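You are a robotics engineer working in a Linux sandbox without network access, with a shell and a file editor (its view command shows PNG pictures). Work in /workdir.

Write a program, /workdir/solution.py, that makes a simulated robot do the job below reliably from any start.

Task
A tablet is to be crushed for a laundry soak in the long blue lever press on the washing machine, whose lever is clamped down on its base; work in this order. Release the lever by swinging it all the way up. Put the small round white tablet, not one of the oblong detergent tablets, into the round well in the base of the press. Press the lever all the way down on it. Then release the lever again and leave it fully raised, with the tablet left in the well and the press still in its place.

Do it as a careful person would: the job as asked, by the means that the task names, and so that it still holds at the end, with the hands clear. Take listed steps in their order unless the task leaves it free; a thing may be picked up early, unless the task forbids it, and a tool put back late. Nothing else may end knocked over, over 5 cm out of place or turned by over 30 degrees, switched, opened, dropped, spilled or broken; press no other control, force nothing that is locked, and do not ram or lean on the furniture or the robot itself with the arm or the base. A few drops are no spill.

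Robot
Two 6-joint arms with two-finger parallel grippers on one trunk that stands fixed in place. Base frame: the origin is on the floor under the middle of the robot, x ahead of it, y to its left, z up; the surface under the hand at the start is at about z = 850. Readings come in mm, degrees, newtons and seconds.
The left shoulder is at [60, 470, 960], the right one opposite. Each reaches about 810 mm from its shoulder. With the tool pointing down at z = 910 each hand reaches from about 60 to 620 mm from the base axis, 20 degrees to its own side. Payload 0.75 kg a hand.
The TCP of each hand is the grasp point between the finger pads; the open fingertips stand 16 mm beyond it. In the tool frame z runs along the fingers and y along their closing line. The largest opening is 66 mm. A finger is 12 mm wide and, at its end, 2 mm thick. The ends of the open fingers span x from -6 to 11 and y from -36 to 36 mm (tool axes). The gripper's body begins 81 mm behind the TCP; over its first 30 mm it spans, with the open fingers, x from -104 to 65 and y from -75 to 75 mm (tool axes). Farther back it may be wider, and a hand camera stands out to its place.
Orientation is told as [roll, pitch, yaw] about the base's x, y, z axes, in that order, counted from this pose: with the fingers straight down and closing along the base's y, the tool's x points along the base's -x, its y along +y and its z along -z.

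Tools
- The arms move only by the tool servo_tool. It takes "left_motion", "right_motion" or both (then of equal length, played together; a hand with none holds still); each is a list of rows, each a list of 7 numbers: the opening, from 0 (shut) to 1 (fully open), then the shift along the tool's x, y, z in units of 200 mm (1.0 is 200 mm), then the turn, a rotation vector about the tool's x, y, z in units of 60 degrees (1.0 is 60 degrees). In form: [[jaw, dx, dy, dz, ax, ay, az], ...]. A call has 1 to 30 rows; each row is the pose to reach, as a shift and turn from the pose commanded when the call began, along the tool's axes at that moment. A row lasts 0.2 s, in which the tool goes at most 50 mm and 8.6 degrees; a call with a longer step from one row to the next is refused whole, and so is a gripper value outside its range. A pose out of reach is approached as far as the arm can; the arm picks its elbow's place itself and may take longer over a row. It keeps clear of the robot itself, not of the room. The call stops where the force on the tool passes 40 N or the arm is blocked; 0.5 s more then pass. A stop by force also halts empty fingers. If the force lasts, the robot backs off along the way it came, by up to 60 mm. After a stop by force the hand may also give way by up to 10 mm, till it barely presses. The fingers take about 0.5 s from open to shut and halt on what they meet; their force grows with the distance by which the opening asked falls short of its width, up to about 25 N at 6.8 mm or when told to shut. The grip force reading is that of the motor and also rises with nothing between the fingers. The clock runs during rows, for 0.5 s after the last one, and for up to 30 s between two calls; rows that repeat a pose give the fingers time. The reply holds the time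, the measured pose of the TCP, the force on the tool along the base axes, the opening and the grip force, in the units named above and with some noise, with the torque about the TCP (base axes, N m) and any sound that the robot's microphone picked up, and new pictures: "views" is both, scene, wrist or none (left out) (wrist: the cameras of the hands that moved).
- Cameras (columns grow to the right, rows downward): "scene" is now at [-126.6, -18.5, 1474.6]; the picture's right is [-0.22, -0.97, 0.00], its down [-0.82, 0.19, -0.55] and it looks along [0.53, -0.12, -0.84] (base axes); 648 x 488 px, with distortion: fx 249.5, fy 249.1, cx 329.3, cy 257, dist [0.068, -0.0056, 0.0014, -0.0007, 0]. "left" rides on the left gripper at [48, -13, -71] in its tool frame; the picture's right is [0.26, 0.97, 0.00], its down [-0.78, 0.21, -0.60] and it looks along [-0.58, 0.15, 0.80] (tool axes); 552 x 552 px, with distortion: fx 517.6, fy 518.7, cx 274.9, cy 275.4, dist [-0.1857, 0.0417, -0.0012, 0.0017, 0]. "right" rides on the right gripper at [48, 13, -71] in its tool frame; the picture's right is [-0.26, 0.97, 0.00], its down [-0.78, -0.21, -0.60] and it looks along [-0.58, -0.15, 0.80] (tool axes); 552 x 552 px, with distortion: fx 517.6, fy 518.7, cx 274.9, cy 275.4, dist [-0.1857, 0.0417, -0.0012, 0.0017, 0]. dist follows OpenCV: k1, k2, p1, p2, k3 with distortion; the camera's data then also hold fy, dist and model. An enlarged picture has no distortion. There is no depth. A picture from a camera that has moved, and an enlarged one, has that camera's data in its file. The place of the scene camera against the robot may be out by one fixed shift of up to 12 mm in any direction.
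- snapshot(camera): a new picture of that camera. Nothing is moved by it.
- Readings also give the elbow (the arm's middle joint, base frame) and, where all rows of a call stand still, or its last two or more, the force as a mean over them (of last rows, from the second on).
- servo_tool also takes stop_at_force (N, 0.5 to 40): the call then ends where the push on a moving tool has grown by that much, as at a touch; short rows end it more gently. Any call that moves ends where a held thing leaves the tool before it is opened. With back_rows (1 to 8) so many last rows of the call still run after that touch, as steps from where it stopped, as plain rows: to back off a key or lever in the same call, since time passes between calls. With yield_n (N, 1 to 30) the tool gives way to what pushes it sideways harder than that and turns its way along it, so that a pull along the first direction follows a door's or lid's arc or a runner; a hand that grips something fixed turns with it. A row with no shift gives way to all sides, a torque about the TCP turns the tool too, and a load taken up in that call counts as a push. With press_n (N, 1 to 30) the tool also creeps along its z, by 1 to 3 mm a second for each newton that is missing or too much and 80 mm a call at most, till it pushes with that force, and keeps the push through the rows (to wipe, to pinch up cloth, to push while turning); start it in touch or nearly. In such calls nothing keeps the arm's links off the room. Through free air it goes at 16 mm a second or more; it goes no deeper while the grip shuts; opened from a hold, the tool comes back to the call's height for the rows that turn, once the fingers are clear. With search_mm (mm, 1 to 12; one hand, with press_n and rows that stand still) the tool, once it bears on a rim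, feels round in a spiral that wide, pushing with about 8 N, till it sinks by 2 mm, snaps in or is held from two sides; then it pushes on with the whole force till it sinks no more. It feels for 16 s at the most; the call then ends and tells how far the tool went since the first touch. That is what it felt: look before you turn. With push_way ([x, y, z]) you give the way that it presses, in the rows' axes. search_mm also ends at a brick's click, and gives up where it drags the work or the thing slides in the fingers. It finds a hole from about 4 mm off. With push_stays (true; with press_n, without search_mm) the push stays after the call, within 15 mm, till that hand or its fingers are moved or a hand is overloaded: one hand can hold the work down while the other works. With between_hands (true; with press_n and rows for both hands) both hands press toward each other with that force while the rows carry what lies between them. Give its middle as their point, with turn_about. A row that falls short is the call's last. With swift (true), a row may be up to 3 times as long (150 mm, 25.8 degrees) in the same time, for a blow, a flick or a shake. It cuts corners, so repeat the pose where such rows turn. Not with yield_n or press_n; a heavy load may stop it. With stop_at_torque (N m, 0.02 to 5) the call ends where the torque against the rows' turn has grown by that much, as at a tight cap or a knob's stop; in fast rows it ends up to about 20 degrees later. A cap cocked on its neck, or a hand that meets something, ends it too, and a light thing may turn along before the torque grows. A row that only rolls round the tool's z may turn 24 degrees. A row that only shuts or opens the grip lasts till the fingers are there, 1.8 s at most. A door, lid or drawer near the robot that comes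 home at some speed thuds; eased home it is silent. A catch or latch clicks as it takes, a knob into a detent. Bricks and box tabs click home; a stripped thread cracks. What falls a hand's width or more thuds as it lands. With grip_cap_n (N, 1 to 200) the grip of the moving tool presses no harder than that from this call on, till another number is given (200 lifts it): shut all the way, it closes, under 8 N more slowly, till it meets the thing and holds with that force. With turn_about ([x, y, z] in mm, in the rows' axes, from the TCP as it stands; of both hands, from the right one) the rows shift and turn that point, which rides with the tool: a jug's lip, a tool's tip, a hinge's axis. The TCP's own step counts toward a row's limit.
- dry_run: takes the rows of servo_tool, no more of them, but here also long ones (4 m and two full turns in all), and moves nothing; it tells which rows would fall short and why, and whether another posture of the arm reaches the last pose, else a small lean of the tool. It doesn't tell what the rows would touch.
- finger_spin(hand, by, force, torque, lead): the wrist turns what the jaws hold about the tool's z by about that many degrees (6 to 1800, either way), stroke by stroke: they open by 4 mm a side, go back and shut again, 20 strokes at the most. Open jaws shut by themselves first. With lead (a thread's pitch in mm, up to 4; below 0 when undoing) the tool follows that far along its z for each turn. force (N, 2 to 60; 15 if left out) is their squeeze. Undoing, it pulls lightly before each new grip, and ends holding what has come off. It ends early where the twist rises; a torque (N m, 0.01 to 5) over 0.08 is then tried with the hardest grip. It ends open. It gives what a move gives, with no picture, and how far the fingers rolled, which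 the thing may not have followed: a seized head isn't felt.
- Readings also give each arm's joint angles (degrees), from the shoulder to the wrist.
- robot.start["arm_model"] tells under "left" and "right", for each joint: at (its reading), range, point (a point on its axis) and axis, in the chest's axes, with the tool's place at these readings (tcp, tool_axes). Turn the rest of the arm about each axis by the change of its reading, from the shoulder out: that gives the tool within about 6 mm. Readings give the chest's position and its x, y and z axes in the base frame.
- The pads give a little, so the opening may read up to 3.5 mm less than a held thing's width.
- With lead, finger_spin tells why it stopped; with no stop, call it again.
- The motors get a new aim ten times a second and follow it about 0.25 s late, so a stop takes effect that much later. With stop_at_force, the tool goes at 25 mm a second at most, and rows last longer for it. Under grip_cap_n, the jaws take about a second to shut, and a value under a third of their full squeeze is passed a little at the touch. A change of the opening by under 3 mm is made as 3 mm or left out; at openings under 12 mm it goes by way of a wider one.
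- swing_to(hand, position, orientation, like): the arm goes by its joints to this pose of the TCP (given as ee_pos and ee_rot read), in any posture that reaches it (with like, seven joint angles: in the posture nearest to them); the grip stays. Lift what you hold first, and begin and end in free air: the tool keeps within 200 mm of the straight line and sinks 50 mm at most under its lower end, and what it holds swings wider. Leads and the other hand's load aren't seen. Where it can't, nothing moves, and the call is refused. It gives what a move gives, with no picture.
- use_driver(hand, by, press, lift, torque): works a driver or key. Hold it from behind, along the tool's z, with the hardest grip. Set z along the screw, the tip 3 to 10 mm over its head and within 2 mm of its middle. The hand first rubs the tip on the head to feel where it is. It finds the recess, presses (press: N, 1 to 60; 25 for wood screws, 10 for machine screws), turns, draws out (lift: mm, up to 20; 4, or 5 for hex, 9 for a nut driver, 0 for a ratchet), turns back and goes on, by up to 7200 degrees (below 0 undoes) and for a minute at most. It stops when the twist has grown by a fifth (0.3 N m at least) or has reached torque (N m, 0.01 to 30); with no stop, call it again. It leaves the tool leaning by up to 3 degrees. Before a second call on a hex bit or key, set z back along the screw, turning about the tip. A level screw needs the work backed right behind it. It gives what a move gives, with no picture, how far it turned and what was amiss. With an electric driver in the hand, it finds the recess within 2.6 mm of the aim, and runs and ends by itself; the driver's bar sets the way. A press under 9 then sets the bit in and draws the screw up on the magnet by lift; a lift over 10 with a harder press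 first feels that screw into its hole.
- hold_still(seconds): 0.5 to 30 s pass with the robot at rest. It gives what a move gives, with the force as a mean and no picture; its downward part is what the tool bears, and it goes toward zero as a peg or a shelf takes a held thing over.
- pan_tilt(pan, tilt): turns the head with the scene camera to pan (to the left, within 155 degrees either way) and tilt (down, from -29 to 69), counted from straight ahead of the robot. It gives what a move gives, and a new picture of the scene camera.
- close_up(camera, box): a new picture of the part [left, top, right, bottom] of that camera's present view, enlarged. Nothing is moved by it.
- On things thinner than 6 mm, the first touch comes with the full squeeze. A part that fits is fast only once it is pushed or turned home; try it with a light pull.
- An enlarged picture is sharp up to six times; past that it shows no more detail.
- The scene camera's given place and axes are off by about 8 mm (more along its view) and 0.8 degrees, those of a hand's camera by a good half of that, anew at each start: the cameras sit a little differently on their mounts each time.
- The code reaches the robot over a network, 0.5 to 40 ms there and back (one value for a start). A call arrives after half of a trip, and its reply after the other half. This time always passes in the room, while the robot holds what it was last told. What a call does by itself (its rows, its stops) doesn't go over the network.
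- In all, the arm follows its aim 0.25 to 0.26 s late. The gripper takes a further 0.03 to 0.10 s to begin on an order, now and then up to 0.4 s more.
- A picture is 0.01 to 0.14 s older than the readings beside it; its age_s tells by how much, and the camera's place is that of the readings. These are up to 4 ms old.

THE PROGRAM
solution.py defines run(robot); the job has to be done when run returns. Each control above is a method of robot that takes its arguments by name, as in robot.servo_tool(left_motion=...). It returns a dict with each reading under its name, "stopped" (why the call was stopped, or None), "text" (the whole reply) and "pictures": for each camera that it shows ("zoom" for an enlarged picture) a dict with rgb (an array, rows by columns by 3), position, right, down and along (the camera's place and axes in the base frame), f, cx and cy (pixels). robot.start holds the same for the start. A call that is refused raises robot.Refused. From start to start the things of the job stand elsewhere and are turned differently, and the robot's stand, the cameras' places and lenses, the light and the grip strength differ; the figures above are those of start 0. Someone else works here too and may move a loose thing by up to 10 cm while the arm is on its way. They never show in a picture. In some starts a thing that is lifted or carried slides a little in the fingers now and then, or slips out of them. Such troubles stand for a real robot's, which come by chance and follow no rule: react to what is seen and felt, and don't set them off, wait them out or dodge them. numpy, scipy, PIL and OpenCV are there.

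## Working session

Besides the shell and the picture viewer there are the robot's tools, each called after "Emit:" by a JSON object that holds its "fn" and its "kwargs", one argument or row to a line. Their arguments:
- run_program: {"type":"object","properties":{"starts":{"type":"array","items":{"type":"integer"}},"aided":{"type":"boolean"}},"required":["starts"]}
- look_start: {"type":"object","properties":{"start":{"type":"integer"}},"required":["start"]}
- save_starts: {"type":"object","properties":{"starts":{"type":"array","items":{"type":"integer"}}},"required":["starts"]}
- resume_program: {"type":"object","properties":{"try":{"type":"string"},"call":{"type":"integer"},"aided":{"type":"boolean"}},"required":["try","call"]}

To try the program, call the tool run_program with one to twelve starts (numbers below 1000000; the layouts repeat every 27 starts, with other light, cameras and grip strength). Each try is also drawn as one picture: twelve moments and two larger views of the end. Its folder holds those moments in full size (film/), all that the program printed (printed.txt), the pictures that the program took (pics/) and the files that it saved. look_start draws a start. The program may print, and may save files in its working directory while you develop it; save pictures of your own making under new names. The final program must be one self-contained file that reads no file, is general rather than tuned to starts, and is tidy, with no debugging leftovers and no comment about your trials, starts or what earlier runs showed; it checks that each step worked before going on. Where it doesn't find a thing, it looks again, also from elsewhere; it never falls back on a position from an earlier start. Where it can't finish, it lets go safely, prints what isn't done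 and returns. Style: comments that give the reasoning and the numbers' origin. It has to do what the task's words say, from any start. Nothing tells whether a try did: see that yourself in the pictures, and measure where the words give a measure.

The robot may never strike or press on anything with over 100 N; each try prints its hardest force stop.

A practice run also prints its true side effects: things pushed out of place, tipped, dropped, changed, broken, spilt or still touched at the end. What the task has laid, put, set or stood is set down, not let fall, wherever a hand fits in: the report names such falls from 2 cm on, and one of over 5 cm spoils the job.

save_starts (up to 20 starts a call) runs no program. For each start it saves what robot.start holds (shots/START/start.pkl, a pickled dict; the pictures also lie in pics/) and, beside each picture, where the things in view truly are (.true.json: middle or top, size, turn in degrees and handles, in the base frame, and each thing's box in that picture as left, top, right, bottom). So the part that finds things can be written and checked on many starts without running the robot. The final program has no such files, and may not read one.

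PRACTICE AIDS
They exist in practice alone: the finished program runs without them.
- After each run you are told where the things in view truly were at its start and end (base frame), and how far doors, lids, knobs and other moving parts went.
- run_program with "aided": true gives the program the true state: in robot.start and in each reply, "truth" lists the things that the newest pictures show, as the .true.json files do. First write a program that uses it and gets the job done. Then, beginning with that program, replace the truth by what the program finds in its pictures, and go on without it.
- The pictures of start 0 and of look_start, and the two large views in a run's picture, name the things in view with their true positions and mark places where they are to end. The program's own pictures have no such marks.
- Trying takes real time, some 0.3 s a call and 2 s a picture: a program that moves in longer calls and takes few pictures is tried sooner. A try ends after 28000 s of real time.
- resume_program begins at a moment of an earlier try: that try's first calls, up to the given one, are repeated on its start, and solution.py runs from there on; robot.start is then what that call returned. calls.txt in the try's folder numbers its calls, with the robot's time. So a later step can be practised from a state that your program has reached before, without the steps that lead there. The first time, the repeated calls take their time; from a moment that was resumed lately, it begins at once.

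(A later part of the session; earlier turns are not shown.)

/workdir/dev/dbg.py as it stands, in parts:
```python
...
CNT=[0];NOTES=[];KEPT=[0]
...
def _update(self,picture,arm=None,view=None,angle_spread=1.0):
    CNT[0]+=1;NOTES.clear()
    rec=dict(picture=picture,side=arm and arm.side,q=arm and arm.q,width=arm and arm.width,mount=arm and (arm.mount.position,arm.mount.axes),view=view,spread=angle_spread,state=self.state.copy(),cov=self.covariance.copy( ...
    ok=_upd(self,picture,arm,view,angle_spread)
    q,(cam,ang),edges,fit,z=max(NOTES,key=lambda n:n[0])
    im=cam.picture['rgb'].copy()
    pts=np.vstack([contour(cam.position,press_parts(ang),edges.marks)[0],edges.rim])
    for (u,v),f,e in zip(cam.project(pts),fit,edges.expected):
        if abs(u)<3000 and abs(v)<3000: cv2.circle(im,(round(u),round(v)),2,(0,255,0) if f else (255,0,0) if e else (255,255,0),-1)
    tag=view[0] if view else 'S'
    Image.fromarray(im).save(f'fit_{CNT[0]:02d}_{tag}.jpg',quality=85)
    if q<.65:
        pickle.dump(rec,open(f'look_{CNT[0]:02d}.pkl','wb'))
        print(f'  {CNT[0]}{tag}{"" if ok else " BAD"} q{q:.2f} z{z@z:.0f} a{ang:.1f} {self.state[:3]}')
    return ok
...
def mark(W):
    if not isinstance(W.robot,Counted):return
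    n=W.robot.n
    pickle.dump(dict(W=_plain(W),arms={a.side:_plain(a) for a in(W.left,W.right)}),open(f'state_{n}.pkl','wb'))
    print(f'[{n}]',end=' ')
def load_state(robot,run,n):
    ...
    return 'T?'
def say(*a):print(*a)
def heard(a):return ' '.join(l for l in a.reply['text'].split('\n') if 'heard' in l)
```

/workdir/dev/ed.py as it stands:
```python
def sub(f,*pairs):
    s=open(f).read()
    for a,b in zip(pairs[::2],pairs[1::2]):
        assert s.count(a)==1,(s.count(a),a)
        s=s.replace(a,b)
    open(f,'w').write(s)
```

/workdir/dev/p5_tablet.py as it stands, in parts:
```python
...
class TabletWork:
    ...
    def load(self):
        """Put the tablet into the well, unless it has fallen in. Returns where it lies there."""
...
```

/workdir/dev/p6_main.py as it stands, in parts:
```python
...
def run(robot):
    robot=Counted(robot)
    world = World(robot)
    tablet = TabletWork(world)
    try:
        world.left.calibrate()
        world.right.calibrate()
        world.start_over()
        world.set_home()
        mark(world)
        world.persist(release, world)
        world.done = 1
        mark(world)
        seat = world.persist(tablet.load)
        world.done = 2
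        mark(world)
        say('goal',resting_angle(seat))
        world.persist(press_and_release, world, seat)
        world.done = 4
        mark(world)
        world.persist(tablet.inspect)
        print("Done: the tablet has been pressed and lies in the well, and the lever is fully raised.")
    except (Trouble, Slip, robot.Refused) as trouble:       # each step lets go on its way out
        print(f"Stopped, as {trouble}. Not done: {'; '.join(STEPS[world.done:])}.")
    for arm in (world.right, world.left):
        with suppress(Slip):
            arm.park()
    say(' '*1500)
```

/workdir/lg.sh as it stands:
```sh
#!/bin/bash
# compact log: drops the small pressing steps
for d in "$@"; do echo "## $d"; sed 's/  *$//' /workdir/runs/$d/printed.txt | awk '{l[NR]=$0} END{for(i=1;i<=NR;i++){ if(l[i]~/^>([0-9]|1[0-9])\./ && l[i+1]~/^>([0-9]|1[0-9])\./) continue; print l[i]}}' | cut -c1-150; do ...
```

```bash
cd /workdir/dev; python - <<'E'
from ed import sub
sub('dbg.py','''def say(*a):print(*a)''','''_print=print
def say(*a,**k):
    with open('log.txt','a') as f:_print(*a,file=f,**k)
def print(*a,**k):say(*a,**k);_print(*a,**k)''',
'''        print(f'  {CNT[0]}{tag}''','''        say(f'  {CNT[0]}{tag}''',
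'''    print(f'[{n}]',end=' ')''','''    say(f'[{n}]',end=' ')''')
sub('p6_main.py',"    say(' '*1500)\n","")
E
sed -i 's#printed.txt#log.txt#' ../lg.sh
./mk.sh p1_geo.py p2_arm.py p3_press.py p4_lever.py p5_tablet.py p6_main.py dbg.py; cd ..; python -c "import solution"; sed 's/  *$//' runs/092_start23/printed.txt | grep -v '^>[0-9]\.\|^>1[0-9]\.' | cut -c1-150
```

```text
side view 0.1 [465.7  50.8] -0.2 L0.0 P462,50/0
[14] pin [-43.1  20.5  13.9]
>38.0 felt 39.07 f3000 H[ 0.1 -0.  -0.3] F16,30 L-39.3 P463,48/1
>72.0 felt 72.09 f2718 H[ 0.4  0.3 -0.4] F16,27 L-73.1 P463,48/1
pin [-53.4   0.9  14.6]
>105.0 felt 101.77 f2694 H[ 2.9  2.8 -0.3] F20,28 L-100.0 P477,49/5
side view 100.9 [16.2 -2.9] 4.0 L-100.0 P478,47/3
drag [-16.2   2.9] [-15.9   4.6  -0.1] L-100.0 P462,51/3
[73] seek 0.81 [  -6.6 -124.    16. ]
sight 0.69 [ -20.3 -126.6   29. ] 26.0 T[452.0, -70.0, 879.0]/0
approach [(0, (30, -18)), (0, (30, 20)), (0, (30, -40)), (0, (15, -40)), (0, (35, 45)), (0, (15, 45))]
close 0.75 [-1.5  1.   3. ]
down 4 [-0.5 -0.8 -0.6] [-1.7 -0.9  9.5]
grip 17.0 8.0 [-0.4 -1.1 -0.1]
carry 17.0 T[452.0, -72.0, 887.0]/0
carry 17.0 T[486.0, 60.0, 884.0]/1
down 4 [-0.6 -0.8 -0. ] [ -8.4 -11.1   7.9]
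seat 0.71 [23.   0.6 19. ] T[485.0, 53.0, 869.0]/0 L-100.0 P463,52/3
[108] goal 8.57552848408662
pin [50.9 27.9 13.2]
>72.0 felt 69.98 f2694 H[-0.7 -0.6 -0.8] F13,29 L-71.0 P463,50/2
>38.0 felt 37.73 f2161 H[ 0.   0.1 -0.6] F11,27 L-37.7 P463,50/2
side view 37.7 [-1.  -0.5] 1.7 L-37.0 P463,50/2
[152] pin [-44.6  19.5  14.4]
side view 9.2 [ 0.5 -2.4] 2.5 L-8.8 P464,48/2
>38.0 felt 37.38 f2089 H[ 0.2  0.  -0.4] F19,28 L-36.9 P464,48/2
>72.0 felt 71.23 f2252 H[ 0.6  0.2 -0.5] F15,26 L-71.6 P465,48/2
pin [-52.9   1.8  15. ]
>105.0 felt 100.28 f2453 H[ 5.3  4.4 -0.6] F23,27 L-100.0 P474,51/5
side view 101.0 [11.7  0.9] 4.4 L-100.0 P475,51/4
drag [-11.7  -0.9] [-12.1   0.4   0.1] L-100.0 P463,51/4
[248] seat 0.71 [21.5 -0.2 19. ] T[484.0, 53.0, 869.0]/0 L-100.0 P463,51/4
Done: the tablet has been pressed and lies in the well, and the lever is fully raised.
```

Emit:
{"fn": "run_program", "kwargs": {
  "starts": [28,29,30,32,33,34],
  "aided": true
}}

```text
start 28: the program ran to its end; ended at 351 s after 264 calls; force stops 0; side effects: none; picture: runs/093_start28/film.png
truly, at the start (base frame, mm): crusher lever middle [437.0, -5.0, 885.0], turned to 0.0 degrees (shut -100.0, open 0.0); tablet middle [430.0, -125.0, 879.0], turned 90.0 degrees; pill crusher top [470.0, -5.0, 863.0], turned -90.0 degrees; gall soap bar middle [430.0, -125.0, 863.0], turned 90.0 degrees; button middle [450.0, 95.0, 852.0], turned 90.0 degrees; pill crusher middle [440.0, -5.0, 872.0], turned -90.0 degrees; sponge middle [500.0, -330.0, 866.0]; washing machine program dial middle [299.0, -115.0, 776.0], turned to -0.0 degrees (shut 0.0, open 315.0); washing machine power button middle [307.0, -270.0, 760.0], slid to -0.0 (shut 0.0, open 2.0); washing machine soap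 drawer middle [390.0, 66.0, 770.0], slid to 0.0 (shut 0.0, open 200.0); tumble dryer start button middle [287.0, 255.0, 760.0], slid to -0.0 (shut 0.0, open 2.0); dosing cup middle [600.0, 135.0, 880.0], turned 90.0 degrees; cleaning cloth middle [468.0, 352.0, 853.0], its own corners [[579.0, 238.0, 854.0], [584.0, 455.0, 853.0], [364.0, 462.0, 854.0], [359.0, 244.0, 853.0]], 100% lying open; washing machine start button middle [307.0, -375.0, 760.0], slid to -0.0 (shut 0.0, open 2.0); bottle cap middle [700.0, 15.0, 1063.0], turned -90.0 degrees
truly, at the end (base frame, mm): crusher lever middle [534.0, 5.0, 968.0], turned to -100.0 degrees (shut -100.0, open 0.0); tablet middle [462.0, -1.0, 869.0], turned 101.0 degrees; pill crusher top [470.0, 0.0, 863.0], turned -86.0 degrees; sponge middle [500.0, -330.0, 866.0]; cleaning cloth middle [468.0, 352.0, 853.0], its own corners [[579.0, 238.0, 854.0], [584.0, 455.0, 853.0], [364.0, 462.0, 854.0], [359.0, 244.0, 853.0]], 100% lying open; gall soap bar middle [431.0, -124.0, 863.0], turned 90.0 degrees; button middle [450.0, 95.0, 852.0], turned 90.0 degrees; dosing cup middle [600.0, 135.0, 880.0], turned 90.0 degrees; spray bottle trigger middle [807.0, -268.0, 1075.0], turned to -0.0 degrees (shut 0.0, open 20.0); bottle cap middle [700.0, 15.0, 1063.0], turned -90.0 degrees; detergent tablet middle [699.0, -235.0, 861.0], turned 102.0 degrees; washing machine power button middle [307.0, -270.0, 760.0], slid to -0.0 (shut 0.0, open 2.0); washing machine start button middle [307.0, -375.0, 760.0], slid to -0.0 (shut 0.0, open 2.0); tumble dryer start button middle [287.0, 255.0, 760.0], slid to -0.0 (shut 0.0, open 2.0); tumble dryer power button middle [287.0, 360.0, 760.0], slid to -0.0 (shut 0.0, open 2.0); pill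 crusher middle [440.0, -2.0, 872.0], turned -86.0 degrees
truly, parts that move: crusher lever turns from -100 (shut) to 0 (open) degrees: 0 at the start, -100 to 0 on the way, -100 at the end; washing machine program dial turns from 0 (shut) to 315 (open) degrees: -0 at the start, -0 to -0 on the way, -0 at the end; washing machine power button slides from 0 (shut) to 2 (open) mm: -0 at the start, -0 to -0 on the way, -0 at the end; washing machine soap drawer slides from 0 (shut) to 200 (open) mm: 0 at the start, 0 to 0 on the way, 0 at the end; tumble dryer start button slides from 0 (shut) to 2 (open) mm: -0 at the start, -0 to -0 on the way, -0 at the end; washing machine start button slides from 0 (shut) to 2 (open) mm: -0 at the start, -0 to -0 on the way, -0 at the end; tumble dryer power button slides from 0 (shut) to 2 (open) mm: -0 at the start, -0 to -0 on the way, -0 at the end; spray bottle trigger turns from 0 (shut) to 20 (open) degrees: -0 at the start, -0 to -0 on the way, -0 at the end
Done: the tablet has been pressed and lies in the well, and the lever is fully raised.

start 29: the program ran to its end; ended at 378 s after 291 calls; force stops 2, the hardest at 40 N; side effects: none; picture: runs/093_start29/film.png
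truly, at the start (base frame, mm): crusher lever middle [437.0, 25.0, 885.0], turned to 0.0 degrees (shut -100.0, open 0.0); tablet middle [430.0, -95.0, 879.0], turned 90.0 degrees; pill crusher top [470.0, 25.0, 863.0], turned -90.0 degrees; gall soap bar middle [430.0, -95.0, 863.0], turned 90.0 degrees; button middle [450.0, 125.0, 852.0], turned 90.0 degrees; pill crusher middle [440.0, 25.0, 872.0], turned -90.0 degrees; washing machine program dial middle [299.0, -65.0, 776.0], turned to -0.0 degrees (shut 0.0, open 315.0); sponge middle [500.0, -280.0, 866.0]; washing machine soap drawer middle [390.0, 116.0, 770.0], slid to 0.0 (shut 0.0, open 200.0); washing machine power button middle [307.0, -220.0, 760.0], slid to -0.0 (shut 0.0, open 2.0); dosing cup middle [600.0, 165.0, 880.0], turned 90.0 degrees; tumble dryer start button middle [287.0, 305.0, 760.0], slid to -0.0 (shut 0.0, open 2.0); washing machine start button middle [307.0, -325.0, 760.0], slid to -0.0 (shut 0.0, open 2.0); bottle cap middle [700.0, 45.0, 1063.0], turned -90.0 degrees
truly, at the end (base frame, mm): crusher lever middle [536.0, 32.0, 968.0], turned to -100.0 degrees (shut -100.0, open 0.0); tablet middle [466.0, 26.0, 869.0], turned 102.0 degrees; pill crusher top [473.0, 25.0, 863.0], turned -84.0 degrees; sponge middle [500.0, -280.0, 866.0]; cleaning cloth middle [468.0, 402.0, 853.0], its own corners [[579.0, 288.0, 854.0], [584.0, 505.0, 853.0], [364.0, 512.0, 854.0], [359.0, 294.0, 853.0]], 100% lying open; button middle [450.0, 125.0, 852.0], turned 90.0 degrees; gall soap bar middle [432.0, -92.0, 863.0], turned 90.0 degrees; dosing cup middle [600.0, 165.0, 880.0], turned 90.0 degrees; bottle cap middle [700.0, 45.0, 1063.0], turned -90.0 degrees; spray bottle trigger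 middle [807.0, -238.0, 1075.0], turned to -0.0 degrees (shut 0.0, open 20.0); pill crusher middle [443.0, 22.0, 872.0], turned -84.0 degrees; detergent tablet middle [699.0, -205.0, 861.0], turned 102.0 degrees; washing machine soap drawer middle [390.0, 116.0, 770.0], slid to 0.0 (shut 0.0, open 200.0); spray bottle middle [801.0, -274.0, 985.0], turned -100.0 degrees; detergent tablet middle [699.0, -145.0, 861.0], turned 108.0 degrees; laundry liquid bottle middle [700.0, 45.0, 959.0], turned -90.0 degrees
truly, parts that move: crusher lever turns from -100 (shut) to 0 (open) degrees: 0 at the start, -100 to 0 on the way, -100 at the end; washing machine program dial turns from 0 (shut) to 315 (open) degrees: -0 at the start, -0 to -0 on the way, -0 at the end; washing machine soap drawer slides from 0 (shut) to 200 (open) mm: 0 at the start, 0 to 0 on the way, 0 at the end; washing machine power button slides from 0 (shut) to 2 (open) mm: -0 at the start, -0 to -0 on the way, -0 at the end; tumble dryer start button slides from 0 (shut) to 2 (open) mm: -0 at the start, -0 to -0 on the way, -0 at the end; washing machine start button slides from 0 (shut) to 2 (open) mm: -0 at the start, -0 to -0 on the way, -0 at the end; tumble dryer power button slides from 0 (shut) to 2 (open) mm: -0 at the start, -0 to -0 on the way, -0 at the end; spray bottle trigger turns from 0 (shut) to 20 (open) degrees: -0 at the start, -0 to -0 on the way, -0 at the end
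Done: the tablet has been pressed and lies in the well, and the lever is fully raised.

start 30: the program ran to its end; ended at 356 s after 253 calls; force stops 0; side effects: none; picture: runs/093_start30/film.png
truly, at the start (base frame, mm): crusher lever middle [437.0, 39.0, 885.0], turned to 0.0 degrees (shut -100.0, open 0.0); tablet middle [430.0, -81.0, 879.0], turned 90.0 degrees; pill crusher top [470.0, 39.0, 863.0], turned -90.0 degrees; gall soap bar middle [430.0, -81.0, 863.0], turned 90.0 degrees; button middle [450.0, 139.0, 852.0], turned 90.0 degrees; pill crusher middle [440.0, 39.0, 872.0], turned -90.0 degrees; washing machine program dial middle [299.0, -65.0, 776.0], turned to -0.0 degrees (shut 0.0, open 315.0); washing machine soap drawer middle [390.0, 116.0, 770.0], slid to 0.0 (shut 0.0, open 200.0); cleaning cloth middle [468.0, 402.0, 853.0], its own corners [[579.0, 288.0, 854.0], [584.0, 505.0, 853.0], [364.0, 512.0, 854.0], [359.0, 294.0, 853.0]], 100% lying open; dosing cup middle [600.0, 179.0, 880.0], turned 90.0 degrees; tumble dryer start button middle [287.0, 305.0, 760.0], slid to -0.0 (shut 0.0, open 2.0); sponge middle [500.0, -280.0, 866.0]; washing machine power button middle [307.0, -220.0, 760.0], slid to -0.0 (shut 0.0, open 2.0); bottle cap middle [700.0, 59.0, 1063.0], turned -90.0 degrees
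truly, at the end (base frame, mm): crusher lever middle [534.0, 44.0, 968.0], turned to -100.0 degrees (shut -100.0, open 0.0); tablet middle [463.0, 40.0, 869.0], turned 97.0 degrees; pill crusher top [470.0, 41.0, 863.0], turned -87.0 degrees; sponge middle [500.0, -280.0, 866.0]; cleaning cloth middle [468.0, 402.0, 853.0], its own corners [[579.0, 288.0, 854.0], [584.0, 505.0, 853.0], [364.0, 512.0, 854.0], [359.0, 294.0, 853.0]], 100% lying open; button middle [450.0, 139.0, 852.0], turned 90.0 degrees; dosing cup middle [600.0, 179.0, 880.0], turned 90.0 degrees; gall soap bar middle [431.0, -80.0, 863.0], turned 90.0 degrees; bottle cap middle [700.0, 59.0, 1063.0], turned -90.0 degrees; spray bottle trigger middle [807.0, -224.0, 1075.0], turned to -0.0 degrees (shut 0.0, open 20.0); pill crusher middle [440.0, 39.0, 872.0], turned -87.0 degrees; washing machine start button middle [307.0, -325.0, 760.0], slid to -0.0 (shut 0.0, open 2.0); tumble dryer start button middle [287.0, 305.0, 760.0], slid to -0.0 (shut 0.0, open 2.0); detergent tablet middle [699.0, -191.0, 861.0], turned 102.0 degrees; washing machine power button middle [307.0, -220.0, 760.0], slid to -0.0 (shut 0.0, open 2.0); laundry liquid bottle middle [700.0, 59.0, 959.0], turned -90.0 degrees
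truly, parts that move: crusher lever turns from -100 (shut) to 0 (open) degrees: 0 at the start, -100 to 0 on the way, -100 at the end; washing machine program dial turns from 0 (shut) to 315 (open) degrees: -0 at the start, -0 to -0 on the way, -0 at the end; washing machine soap drawer slides from 0 (shut) to 200 (open) mm: 0 at the start, 0 to 0 on the way, 0 at the end; tumble dryer start button slides from 0 (shut) to 2 (open) mm: -0 at the start, -0 to -0 on the way, -0 at the end; washing machine power button slides from 0 (shut) to 2 (open) mm: -0 at the start, -0 to -0 on the way, -0 at the end; tumble dryer power button slides from 0 (shut) to 2 (open) mm: -0 at the start, -0 to -0 on the way, -0 at the end; washing machine start button slides from 0 (shut) to 2 (open) mm: -0 at the start, -0 to -0 on the way, -0 at the end; spray bottle trigger turns from 0 (shut) to 20 (open) degrees: -0 at the start, -0 to -0 on the way, -0 at the end
Done: the tablet has been pressed and lies in the well, and the lever is fully raised.

start 32: the program ran to its end; ended at 351 s after 253 calls; force stops 0; side effects: none; picture: runs/093_start32/film.png
truly, at the start (base frame, mm): crusher lever middle [437.0, 56.0, 885.0], turned to 0.0 degrees (shut -100.0, open 0.0); tablet middle [430.0, -64.0, 879.0], turned 90.0 degrees; pill crusher top [470.0, 56.0, 863.0], turned -90.0 degrees; gall soap bar middle [430.0, -64.0, 863.0], turned 90.0 degrees; button middle [450.0, 156.0, 852.0], turned 90.0 degrees; pill crusher middle [440.0, 56.0, 872.0], turned -90.0 degrees; washing machine program dial middle [299.0, -65.0, 776.0], turned to -0.0 degrees (shut 0.0, open 315.0); washing machine soap drawer middle [390.0, 116.0, 770.0], slid to 0.0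 (shut 0.0, open 200.0); dosing cup middle [600.0, 196.0, 880.0], turned 90.0 degrees; cleaning cloth middle [468.0, 402.0, 853.0], its own corners [[579.0, 288.0, 854.0], [584.0, 505.0, 853.0], [364.0, 512.0, 854.0], [359.0, 294.0, 853.0]], 100% lying open; sponge middle [500.0, -280.0, 866.0]; washing machine power button middle [307.0, -220.0, 760.0], slid to -0.0 (shut 0.0, open 2.0); tumble dryer start button middle [287.0, 305.0, 760.0], slid to -0.0 (shut 0.0, open 2.0); bottle cap middle [700.0, 76.0, 1063.0], turned -90.0 degrees
truly, at the end (base frame, mm): crusher lever middle [534.0, 64.0, 968.0], turned to -100.0 degrees (shut -100.0, open 0.0); tablet middle [462.0, 58.0, 869.0], turned 99.0 degrees; pill crusher top [470.0, 59.0, 863.0], turned -85.0 degrees; sponge middle [500.0, -280.0, 866.0]; cleaning cloth middle [468.0, 402.0, 853.0], its own corners [[579.0, 288.0, 854.0], [584.0, 505.0, 853.0], [364.0, 512.0, 854.0], [359.0, 294.0, 853.0]], 100% lying open; button middle [450.0, 156.0, 852.0], turned 90.0 degrees; dosing cup middle [600.0, 196.0, 880.0], turned 90.0 degrees; bottle cap middle [700.0, 76.0, 1063.0], turned -90.0 degrees; gall soap bar middle [431.0, -63.0, 863.0], turned 90.0 degrees; pill crusher middle [440.0, 57.0, 872.0], turned -85.0 degrees; spray bottle trigger middle [807.0, -208.0, 1075.0], turned to -0.0 degrees (shut 0.0, open 20.0); washing machine start button middle [307.0, -325.0, 760.0], slid to -0.0 (shut 0.0, open 2.0); laundry liquid bottle middle [700.0, 76.0, 959.0], turned -90.0 degrees; tumble dryer start button middle [287.0, 305.0, 760.0], slid to -0.0 (shut 0.0, open 2.0); washing machine power button middle [307.0, -220.0, 760.0], slid to -0.0 (shut 0.0, open 2.0); detergent tablet middle [699.0, -174.0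, 861.0], turned 102.0 degrees
truly, parts that move: crusher lever turns from -100 (shut) to 0 (open) degrees: 0 at the start, -100 to 0 on the way, -100 at the end; washing machine program dial turns from 0 (shut) to 315 (open) degrees: -0 at the start, -0 to -0 on the way, -0 at the end; washing machine soap drawer slides from 0 (shut) to 200 (open) mm: 0 at the start, 0 to 0 on the way, 0 at the end; washing machine power button slides from 0 (shut) to 2 (open) mm: -0 at the start, -0 to -0 on the way, -0 at the end; tumble dryer start button slides from 0 (shut) to 2 (open) mm: -0 at the start, -0 to -0 on the way, -0 at the end; tumble dryer power button slides from 0 (shut) to 2 (open) mm: -0 at the start, -0 to -0 on the way, -0 at the end; washing machine start button slides from 0 (shut) to 2 (open) mm: -0 at the start, -0 to -0 on the way, -0 at the end; spray bottle trigger turns from 0 (shut) to 20 (open) degrees: -0 at the start, -0 to -0 on the way, -0 at the end
Done: the tablet has been pressed and lies in the well, and the lever is fully raised.

start 33: the program ran to its end; ended at 528 s after 365 calls; force stops 1, the hardest at 40 N; side effects: none; picture: runs/093_start33/film.png
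truly, at the start (base frame, mm): crusher lever middle [437.0, -8.0, 885.0], turned to 0.0 degrees (shut -100.0, open 0.0); tablet middle [430.0, -128.0, 879.0], turned 90.0 degrees; pill crusher top [470.0, -8.0, 863.0], turned -90.0 degrees; gall soap bar middle [430.0, -128.0, 863.0], turned 90.0 degrees; button middle [450.0, 92.0, 852.0], turned 90.0 degrees; pill crusher middle [440.0, -8.0, 872.0], turned -90.0 degrees; washing machine program dial middle [299.0, -115.0, 776.0], turned to -0.0 degrees (shut 0.0, open 315.0); washing machine soap drawer middle [390.0, 66.0, 770.0], slid to 0.0 (shut 0.0, open 200.0); washing machine power button middle [307.0, -270.0, 760.0], slid to -0.0 (shut 0.0, open 2.0); sponge middle [500.0, -330.0, 866.0]; dosing cup middle [600.0, 132.0, 880.0], turned 90.0 degrees; tumble dryer start button middle [287.0, 255.0, 760.0], slid to -0.0 (shut 0.0, open 2.0); bottle cap middle [700.0, 12.0, 1063.0], turned -90.0 degrees
truly, at the end (base frame, mm): crusher lever middle [534.0, 2.0, 968.0], turned to -100.0 degrees (shut -100.0, open 0.0); tablet middle [-24700.0, 40750.0, -99997.0], turned 97.0 degrees; pill crusher top [471.0, -6.0, 863.0], turned -83.0 degrees; sponge middle [500.0, -330.0, 866.0]; cleaning cloth middle [468.0, 352.0, 853.0], its own corners [[579.0, 238.0, 854.0], [584.0, 455.0, 853.0], [364.0, 462.0, 854.0], [359.0, 244.0, 853.0]], 100% lying open; gall soap bar middle [432.0, -127.0, 863.0], turned 90.0 degrees; button middle [450.0, 92.0, 852.0], turned 90.0 degrees; dosing cup middle [600.0, 132.0, 880.0], turned 90.0 degrees; spray bottle trigger middle [807.0, -271.0, 1075.0], turned to -0.0 degrees (shut 0.0, open 20.0); bottle cap middle [700.0, 12.0, 1063.0], turned -90.0 degrees; detergent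 tablet middle [699.0, -238.0, 861.0], turned 102.0 degrees; pill crusher middle [441.0, -10.0, 872.0], turned -83.0 degrees; detergent tablet middle [699.0, -178.0, 861.0], turned 108.0 degrees; tablet tub middle [720.0, -208.0, 872.0], turned 90.0 degrees; spray bottle middle [800.0, -308.0, 985.0], turned -100.0 degrees
truly, parts that move: crusher lever turns from -100 (shut) to 0 (open) degrees: 0 at the start, -100 to 0 on the way, -100 at the end; washing machine program dial turns from 0 (shut) to 315 (open) degrees: -0 at the start, -0 to -0 on the way, -0 at the end; washing machine soap drawer slides from 0 (shut) to 200 (open) mm: 0 at the start, 0 to 0 on the way, 0 at the end; washing machine power button slides from 0 (shut) to 2 (open) mm: -0 at the start, -0 to -0 on the way, -0 at the end; tumble dryer start button slides from 0 (shut) to 2 (open) mm: -0 at the start, -0 to -0 on the way, -0 at the end; washing machine start button slides from 0 (shut) to 2 (open) mm: -0 at the start, -0 to -0 on the way, -0 at the end; spray bottle trigger turns from 0 (shut) to 20 (open) degrees: -0 at the start, -0 to -0 on the way, -0 at the end; washer tap turns from 0 (shut) to 90 (open) degrees: 90 at the start, 90 to 90 on the way, 90 at the end
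the tablet isn't seen in the well; looking again
the tablet isn't seen in the well; looking again
the tablet isn't seen in the well; looking again
the tablet isn't seen in the well; looking again
the tablet isn't seen in the well; looking again
the tablet isn't seen in the well; looking again
Stopped, as the tablet isn't seen in the well. Not done: see that the tablet has stayed in the well.

start 34: the program ran to its end; ended at 344 s after 255 calls; force stops 0; side effects: none; picture: runs/093_start34/film.png
truly, at the start (base frame, mm): crusher lever middle [437.0, 33.0, 885.0], turned to 0.0 degrees (shut -100.0, open 0.0); tablet middle [430.0, -87.0, 879.0], turned 90.0 degrees; pill crusher top [470.0, 33.0, 863.0], turned -90.0 degrees; button middle [450.0, 133.0, 852.0], turned 90.0 degrees; pill crusher middle [440.0, 33.0, 872.0], turned -90.0 degrees; gall soap bar middle [430.0, -87.0, 863.0], turned 90.0 degrees; washing machine soap drawer middle [390.0, 116.0, 770.0], slid to 0.0 (shut 0.0, open 200.0); washing machine program dial middle [299.0, -65.0, 776.0], turned to -0.0 degrees (shut 0.0, open 315.0); sponge middle [500.0, -280.0, 866.0]; washing machine power button middle [307.0, -220.0, 760.0], slid to -0.0 (shut 0.0, open 2.0); tumble dryer start button middle [287.0, 305.0, 760.0], slid to -0.0 (shut 0.0, open 2.0); dosing cup middle [600.0, 173.0, 880.0], turned 90.0 degrees; bottle cap middle [700.0, 53.0, 1063.0], turned -90.0 degrees
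truly, at the end (base frame, mm): crusher lever middle [534.0, 35.0, 968.0], turned to -100.0 degrees (shut -100.0, open 0.0); tablet middle [462.0, 33.0, 869.0], turned 98.0 degrees; pill crusher top [471.0, 33.0, 863.0], turned -88.0 degrees; sponge middle [500.0, -280.0, 866.0]; cleaning cloth middle [468.0, 402.0, 853.0], its own corners [[579.0, 288.0, 854.0], [584.0, 505.0, 853.0], [364.0, 512.0, 854.0], [359.0, 294.0, 853.0]], 100% lying open; button middle [450.0, 133.0, 852.0], turned 90.0 degrees; dosing cup middle [600.0, 173.0, 880.0], turned 90.0 degrees; gall soap bar middle [433.0, -86.0, 863.0], turned 90.0 degrees; bottle cap middle [700.0, 53.0, 1063.0], turned -90.0 degrees; spray bottle trigger middle [807.0, -231.0, 1075.0], turned to -0.0 degrees (shut 0.0, open 20.0); pill crusher middle [441.0, 32.0, 872.0], turned -88.0 degrees; detergent tablet middle [699.0, -197.0, 861.0], turned 102.0 degrees; laundry liquid bottle middle [700.0, 53.0, 959.0], turned -90.0 degrees; tumble dryer power button middle [287.0, 410.0, 760.0], slid to -0.0 (shut 0.0, open 2.0); spray bottle middle [801.0, -267.0, 985.0], turned -100.0 degrees; washing machine soap drawer middle [390.0, 116.0, 770.0], slid to 0.0 (shut 0.0, open 200.0)
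truly, parts that move: crusher lever turns from -100 (shut) to 0 (open) degrees: 0 at the start, -100 to 0 on the way, -100 at the end; washing machine soap drawer slides from 0 (shut) to 200 (open) mm: 0 at the start, 0 to 0 on the way, 0 at the end; washing machine program dial turns from 0 (shut) to 315 (open) degrees: -0 at the start, -0 to -0 on the way, -0 at the end; washing machine power button slides from 0 (shut) to 2 (open) mm: -0 at the start, -0 to -0 on the way, -0 at the end; tumble dryer start button slides from 0 (shut) to 2 (open) mm: -0 at the start, -0 to -0 on the way, -0 at the end; tumble dryer power button slides from 0 (shut) to 2 (open) mm: -0 at the start, -0 to -0 on the way, -0 at the end; spray bottle trigger turns from 0 (shut) to 20 (open) degrees: -0 at the start, -0 to -0 on the way, -0 at the end; washing machine start button slides from 0 (shut) to 2 (open) mm: -0 at the start, -0 to -0 on the way, -0 at the end
Done: the tablet has been pressed and lies in the well, and the lever is fully raised.
```

```bash
cd /workdir; sed 's/  *$//' runs/093_start33/log.txt | cut -c1-170; ls runs/093_start33 | head -80 | tr '\n' ' '
```

```text
side view 0.1 [439.4  -2.7] 0.5 L0.0 P440,-8/0
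[14] pin [-42.5  19.3  14.9]
>38.0 felt 37.09 f3000 H[-0.4 -0.7  0.4] F19,30 L-37.1 P441,-13/2
>72.0 felt 70.63 f3241 H[0.7 0.6 0.2] F22,29 L-71.1 P441,-13/2
pin [-54.    1.3  14.9]
>105.0 felt 101.34 f3603 H[1.2 0.6 0.2] F37,29 L-100.0 P448,-13/6
side view 100.8 [ 8.4 -5. ] 4.7 L-100.0 P450,-15/4
drag [-8.4  5. ] [-9.2  5.8 -0. ] L-100.0 P440,-10/3
[67] seek 0.74 [  -6.1 -124.5   16. ]
sight 0.78 [ -21.9 -116.2   29. ] 26.0 T[430.0, -128.0, 879.0]/0
approach [(0, (30, -18)), (0, (30, 20)), (0, (30, -40)), (0, (15, -40)), (0, (35, 45)), (0, (15, 45))]
close 0.81 [-1.  -0.5  3. ]
down 4 [ 1.4 -0.1  2. ] [ 0.4  1.2 10.5]
grip 17.0 8.8 [ 1.5 -0.1  2.6]
carry 17.0 T[431.0, -127.0, 888.0]/1
carry 17.0 T[464.0, -7.0, 882.0]/1
down 4 [0.4 0.3 0.9] [-11.1 -14.7   6.3]
seat 0.6 [24.   1.3 19. ] T[464.0, -8.0, 869.0]/0 L-100.0 P440,-10/3
[104] goal 8.776303772473725
pin [49.7 28.  12.9]
>72.0 felt 71.36 f3603 H[-0.9 -0.6  0.3] F26,34 L-72.0 P440,-12/2
>38.0 felt 37.59 f3434 H[-0.6 -0.2  0.1] F19,32 L-37.4 P439,-12/2
side view 37.3 [-3.5 -3.3] 2.1 L-36.8 P439,-13/2
[141] pin [-43.8  20.4  13.7]
drag [3.8 3.3] [4.  5.  0.1] L-35.5 P443,-11/2
>18.8 felt 19.92 f3325 H[0.2 0.2 0.2] F20,30 L-18.4 P443,-10/2
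>16.8 felt 17.92 f3325 H[0.1 0.  0. ] F21,30 L-16.4 P443,-10/2
>14.8 felt 15.67 f3325 H[-0.  -0.  -0.1] F19,30 L-14.2 P443,-10/2
>12.8 felt 13.50 f3325 H[0. 0. 0.] F20,30 L-12.0 P443,-10/2
>12.1 felt 12.87 f3325 H[0. 0. 0.] F20,30 L-11.3 P443,-10/2
>11.4 felt 12.05 f3325 H[0. 0. 0.] F20,30 L-10.5 P443,-10/2
>10.7 felt 11.91 f3325 H[0. 0. 0.] F21,31 L-10.4 P443,-10/2
>10.0 felt 11.13 f3325 H[ 0.  0. -0.] F21,30 L-9.7 P443,-10/2
>9.3 felt 10.63 f3325 H[-0.1  0.1 -0. ] F24,29 L-9.2 P443,-10/2
>8.6 felt 10.10 f3325 H[-0. -0. -0.] F19,30 L-8.7 P443,-10/2
>7.9 felt 10.00 f3325 H[ 0.   0.  -0.1] F23,30 L-8.6 P443,-10/2
side view 9.2 [-0.5 -0.1] 2.2 L-9.0 P442,-10/2
>38.0 felt 37.94 f3325 H[ 0.2 -0.1  0.1] F22,31 L-37.8 P442,-10/2
>72.0 felt 71.35 f3340 H[0.5 0.3 0.2] F24,31 L-71.7 P442,-10/2
pin [-53.3   1.2  12.9]
stopped in row 11 (right hand): the force on the tool passed its limit at 4
>105.0 felt 98.14 f3511 H[ 1.1  0.4 -0. ] F6,3 L-100.0 P447,-12/3
pin [-54.3   2.1  13.4]
>105.0 felt 104.23 f3511 H[ 0.4 -0.2  0.1] F26,31 L-100.0 P459,-12/8
side view 101.1 [16.7 -2.3] 8.1 L-100.0 P459,-13/8
drag [-16.7   2.3] [-17.4   2.4  -0.3] L-100.0 P442,-11/8
[253] seat 0.31 [ 38.9 -10.1  19. ] T[-24700.0, 40750.0, -99997.0]/0 L-100.0 P441,-10/7
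the tablet isn't seen in the well; looking again
side view 100.5 [ 1.5 -1.8] 7.8 L-100.0 P441,-10/7
seat 0.32 [ 36.7 -21.1  19. ] T[-24700.0, 40750.0, -99997.0]/0 L-100.0 P441,-10/7
the tablet isn't seen in the well; looking again
side view 100.7 [ 1.5 -2. ] 7.7 L-100.0 P441,-10/7
seat 0.3 [20.6 -9.8 19. ] T[-24700.0, 40750.0, -99997.0]/0 L-100.0 P441,-10/7
the tablet isn't seen in the well; looking again
side view 100.7 [ 1.5 -2. ] 7.6 L-100.0 P441,-10/7
seat 0.3 [40.6 -3.9 19. ] T[-24700.0, 40750.0, -99997.0]/0 L-100.0 P441,-10/7
the tablet isn't seen in the well; looking again
side view 100.7 [ 1.5 -2. ] 7.6 L-100.0 P441,-10/7
seat 0.31 [ 36.5 -11.5  19. ] T[-24700.0, 40750.0, -99997.0]/0 L-100.0 P441,-10/7
the tablet isn't seen in the well; looking again
side view 100.8 [ 1.5 -2. ] 7.6 L-100.0 P441,-10/7
seat 0.3 [ 36.5 -12.   19. ] T[-24700.0, 40750.0, -99997.0]/0 L-100.0 P441,-10/7
the tablet isn't seen in the well; looking again
side view 100.8 [ 1.6 -2. ] 7.6 L-100.0 P441,-10/7
Stopped, as the tablet isn't seen in the well. Not done: see that the tablet has stayed in the well.
calls.txt film film.png fit_01_S.jpg fit_02_s.jpg fit_03_l.jpg fit_04_l.jpg fit_05_r.jpg fit_06_r.jpg fit_07_s.jpg fit_08_r.jpg fit_09_r.jpg fit_10_l.jpg fit_11_l.jpg fit_12_r.jpg fit_13_r.jpg fit_14_s.jpg fit_15_l.jpg fit_16_l.jpg fit_17_r.jpg fit_18_r.jpg fit_19_s.jpg fit_20_r.jpg fit_21_r.jpg fit_22_s.jpg fit_23_r.jpg fit_24_S.jpg fit_25_s.jpg fit_26_r.jpg fit_27_S.jpg fit_28_s.jpg fit_29_r.jpg fit_30_S.jpg fit_31_s.jpg fit_32_r.jpg fit_33_S.jpg fit_34_s.jpg fit_35_r.jpg fit_36_S.jpg fit_37_s.jpg fit_38_r.jpg fit_39_S.jpg fit_40_s.jpg log.txt pics printed.txt solution.py state_104.pkl state_14.pkl state_141.pkl state_253.pkl state_67.pkl tab_01.jpg tab_01.pkl tab_02.jpg tab_02.pkl tab_03.jpg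 tab_03.pkl tab_04.jpg tab_04.pkl tab_05.jpg tab_05.pkl tab_06.jpg tab_06.pkl tab_07.jpg tab_07.pkl tab_08.jpg tab_08.pkl tab_09.jpg tab_09.pkl 
```

View /workdir/runs/093_start33/film.png

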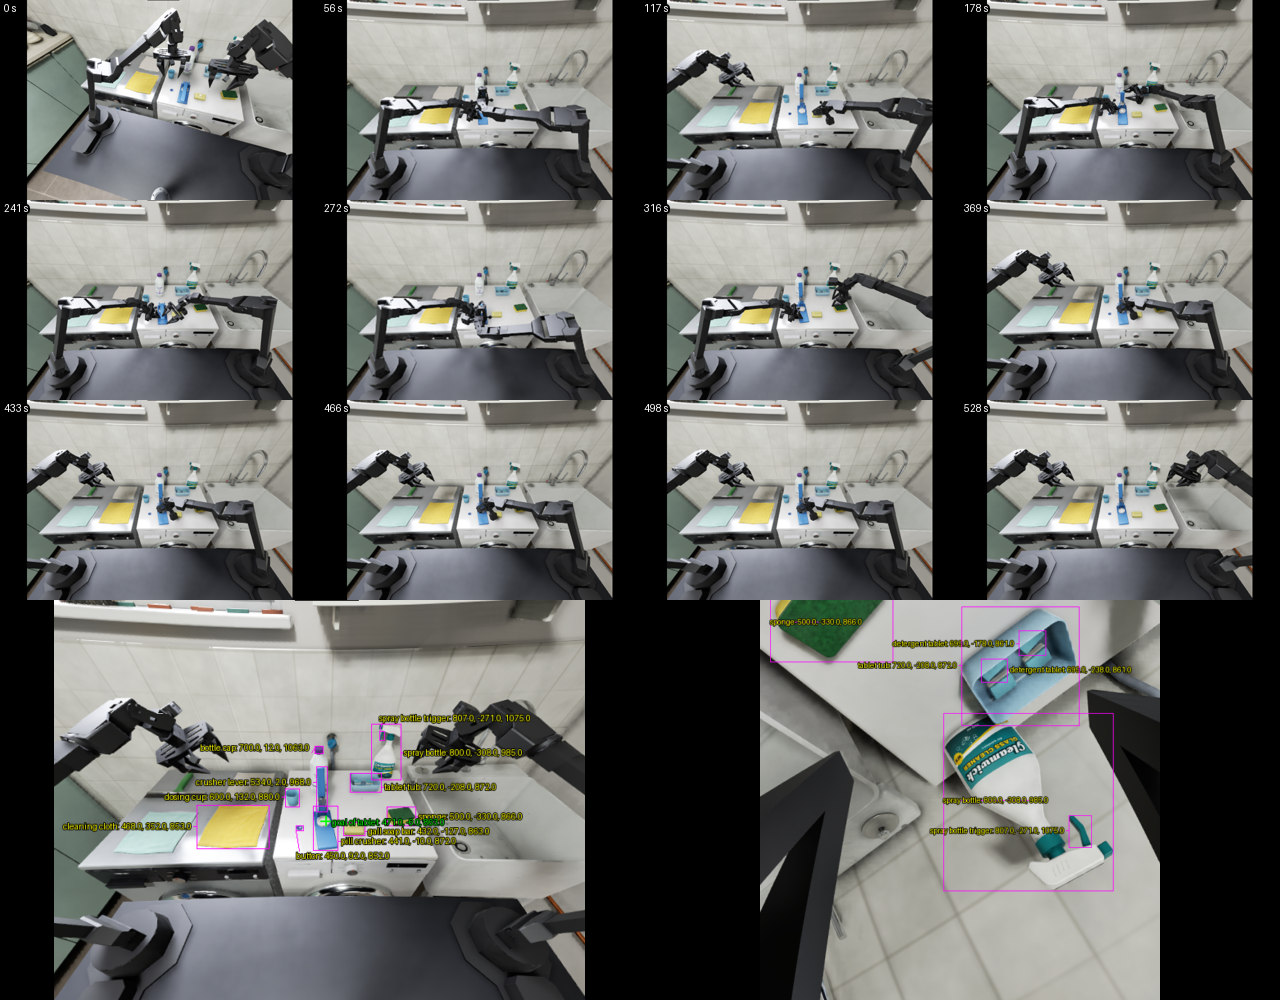

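```bash
cd /workdir; python - <<'E'
from PIL import Image
ims=[Image.open(f'runs/093_start33/{n}') for n in ('tab_03.jpg','tab_04.jpg','fit_19_s.jpg')]
W=Image.new('RGB',(552*3,552))
for i,m in enumerate(ims):W.paste(m,(552*i,0))
W.save('/tmp/a.png')
E
grep -n -i "heard\|sound" runs/093_start33/calls.txt | head; sed -n 150,215p runs/093_start33/calls.txt | cut -c1-110
```

```text
150 213.5 s servo_tool
151 214.8 s servo_tool
152 215.8 s servo_tool
153 216.7 s servo_tool
154 218.0 s servo_tool
155 218.9 s servo_tool
156 218.9 s snapshot
157 225.5 s servo_tool
158 226.6 s servo_tool
159 227.3 s servo_tool
160 229.1 s servo_tool
161 229.8 s servo_tool
162 231.0 s servo_tool
163 232.3 s servo_tool
164 233.3 s servo_tool
165 234.2 s servo_tool
166 235.1 s servo_tool
167 237.0 s servo_tool
168 237.0 s snapshot
169 238.0 s servo_tool
170 238.0 s snapshot
171 238.9 s servo_tool
172 238.9 s snapshot
173 239.8 s servo_tool
174 239.8 s snapshot
175 240.8 s servo_tool
176 240.8 s snapshot
177 241.7 s servo_tool
178 241.7 s snapshot
179 242.7 s servo_tool
180 242.7 s snapshot
181 243.6 s servo_tool
182 243.6 s snapshot
183 244.5 s servo_tool
184 244.6 s snapshot
185 245.5 s servo_tool
186 245.5 s snapshot
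187 246.4 s servo_tool
188 246.4 s snapshot
189 247.4 s servo_tool
190 248.7 s servo_tool
191 255.2 s servo_tool
192 256.8 s servo_tool
193 257.5 s servo_tool
194 257.8 s snapshot
195 262.3 s servo_tool
196 263.1 s servo_tool
197 264.9 s servo_tool
198 265.6 s servo_tool
199 266.8 s servo_tool
200 268.1 s servo_tool
201 269.1 s servo_tool
202 271.6 s servo_tool
203 271.6 s snapshot
204 272.6 s servo_tool
205 274.3 s servo_tool
206 277.1 s servo_tool
207 277.1 s snapshot
208 278.1 s servo_tool
209 279.0 s servo_tool
210 279.9 s servo_tool
211 281.0 s servo_tool
212 281.9 s servo_tool
213 283.3 s servo_tool
214 284.2 s servo_tool
215 285.1 s servo_tool
```

View /tmp/a.png

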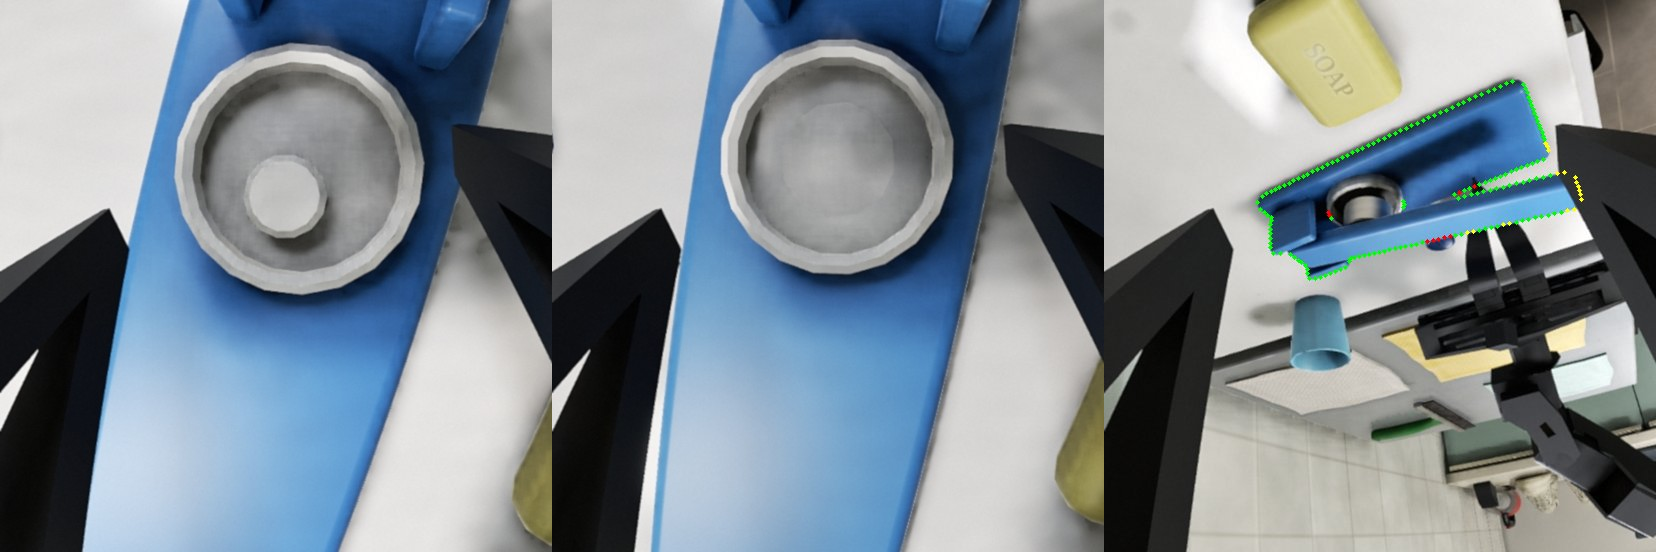

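```bash
cd /workdir; python - <<'E'
import pickle,numpy as np,cv2
from PIL import Image
out=[]
for f,c in (('093_start33/tab_03.pkl',(298,168)),('093_start33/tab_04.pkl',(286,156)),('093_start33/tab_06.pkl',(286,156))):
    rgb=pickle.load(open('runs/'+f,'rb'))[0]['rgb'].astype(float)
    crop=rgb[c[1]-135:c[1]+135,c[0]-135:c[0]+135]
    crop=np.clip((crop-110)*2.6,0,255).astype(np.uint8)
    out.append(cv2.resize(crop,(540,540),interpolation=cv2.INTER_CUBIC))
Image.fromarray(np.hstack(out)).save('/tmp/a.png')
E
grep -l "99997\|T?" runs/*/printed.txt | tr '\n' ' '; ls runs | tr '\n' ' '
```

```text
runs/072_start0/printed.txt runs/074_start0/printed.txt 002_start1 004_start0 005_start0 006_start0 007_start0 007_start4 008_start0 009_start0 010_start0 011_start0 012_start0 013_start0 014_start0 015_start0 016_start0 017_start0 017_start1 017_start2 018_start1 019_start1 020_start1 021_start1 022_start1 023_start1 024_start1 025_start1 026_start1 027_start1 028_start1 029_start1 030_start1 031_start0 031_start2 031_start3 031_start4 031_start5 031_start6 032_start1 033_start1 033_start2 034_start2 035_start2 036_start2 037_start24 037_start8 038_start8 039_start8 040_start8 041_start8 042_start8 043_start8 044_start8 045_start8 046_start8 047_start8 048_start8 049_start8 050_start8 051_start8 052_start8 053_start8 054_start8 055_start8 056_start8 057_start8 058_start8 059_start8 060_start8 061_start8 062_start8 063_start16 063_start24 063_start3 064_start8 065_start8 066_start8 067_start8 068_start8 069_start8 070_start8 071_start8 072_start0 072_start16 072_start24 073_start0 074_start0 075_start0 076_start0 077_start0 078_start0 079_start0 080_start0 081_start0 082_start0 083_start0 084_start0 085_start0 086_start0 087_start0 087_start16 087_start8 088_start16 089_start12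 089_start16 089_start4 090_start12 091_start12 092_start11 092_start23 092_start24 093_start28 093_start29 093_start30 093_start32 093_start33 093_start34 
```

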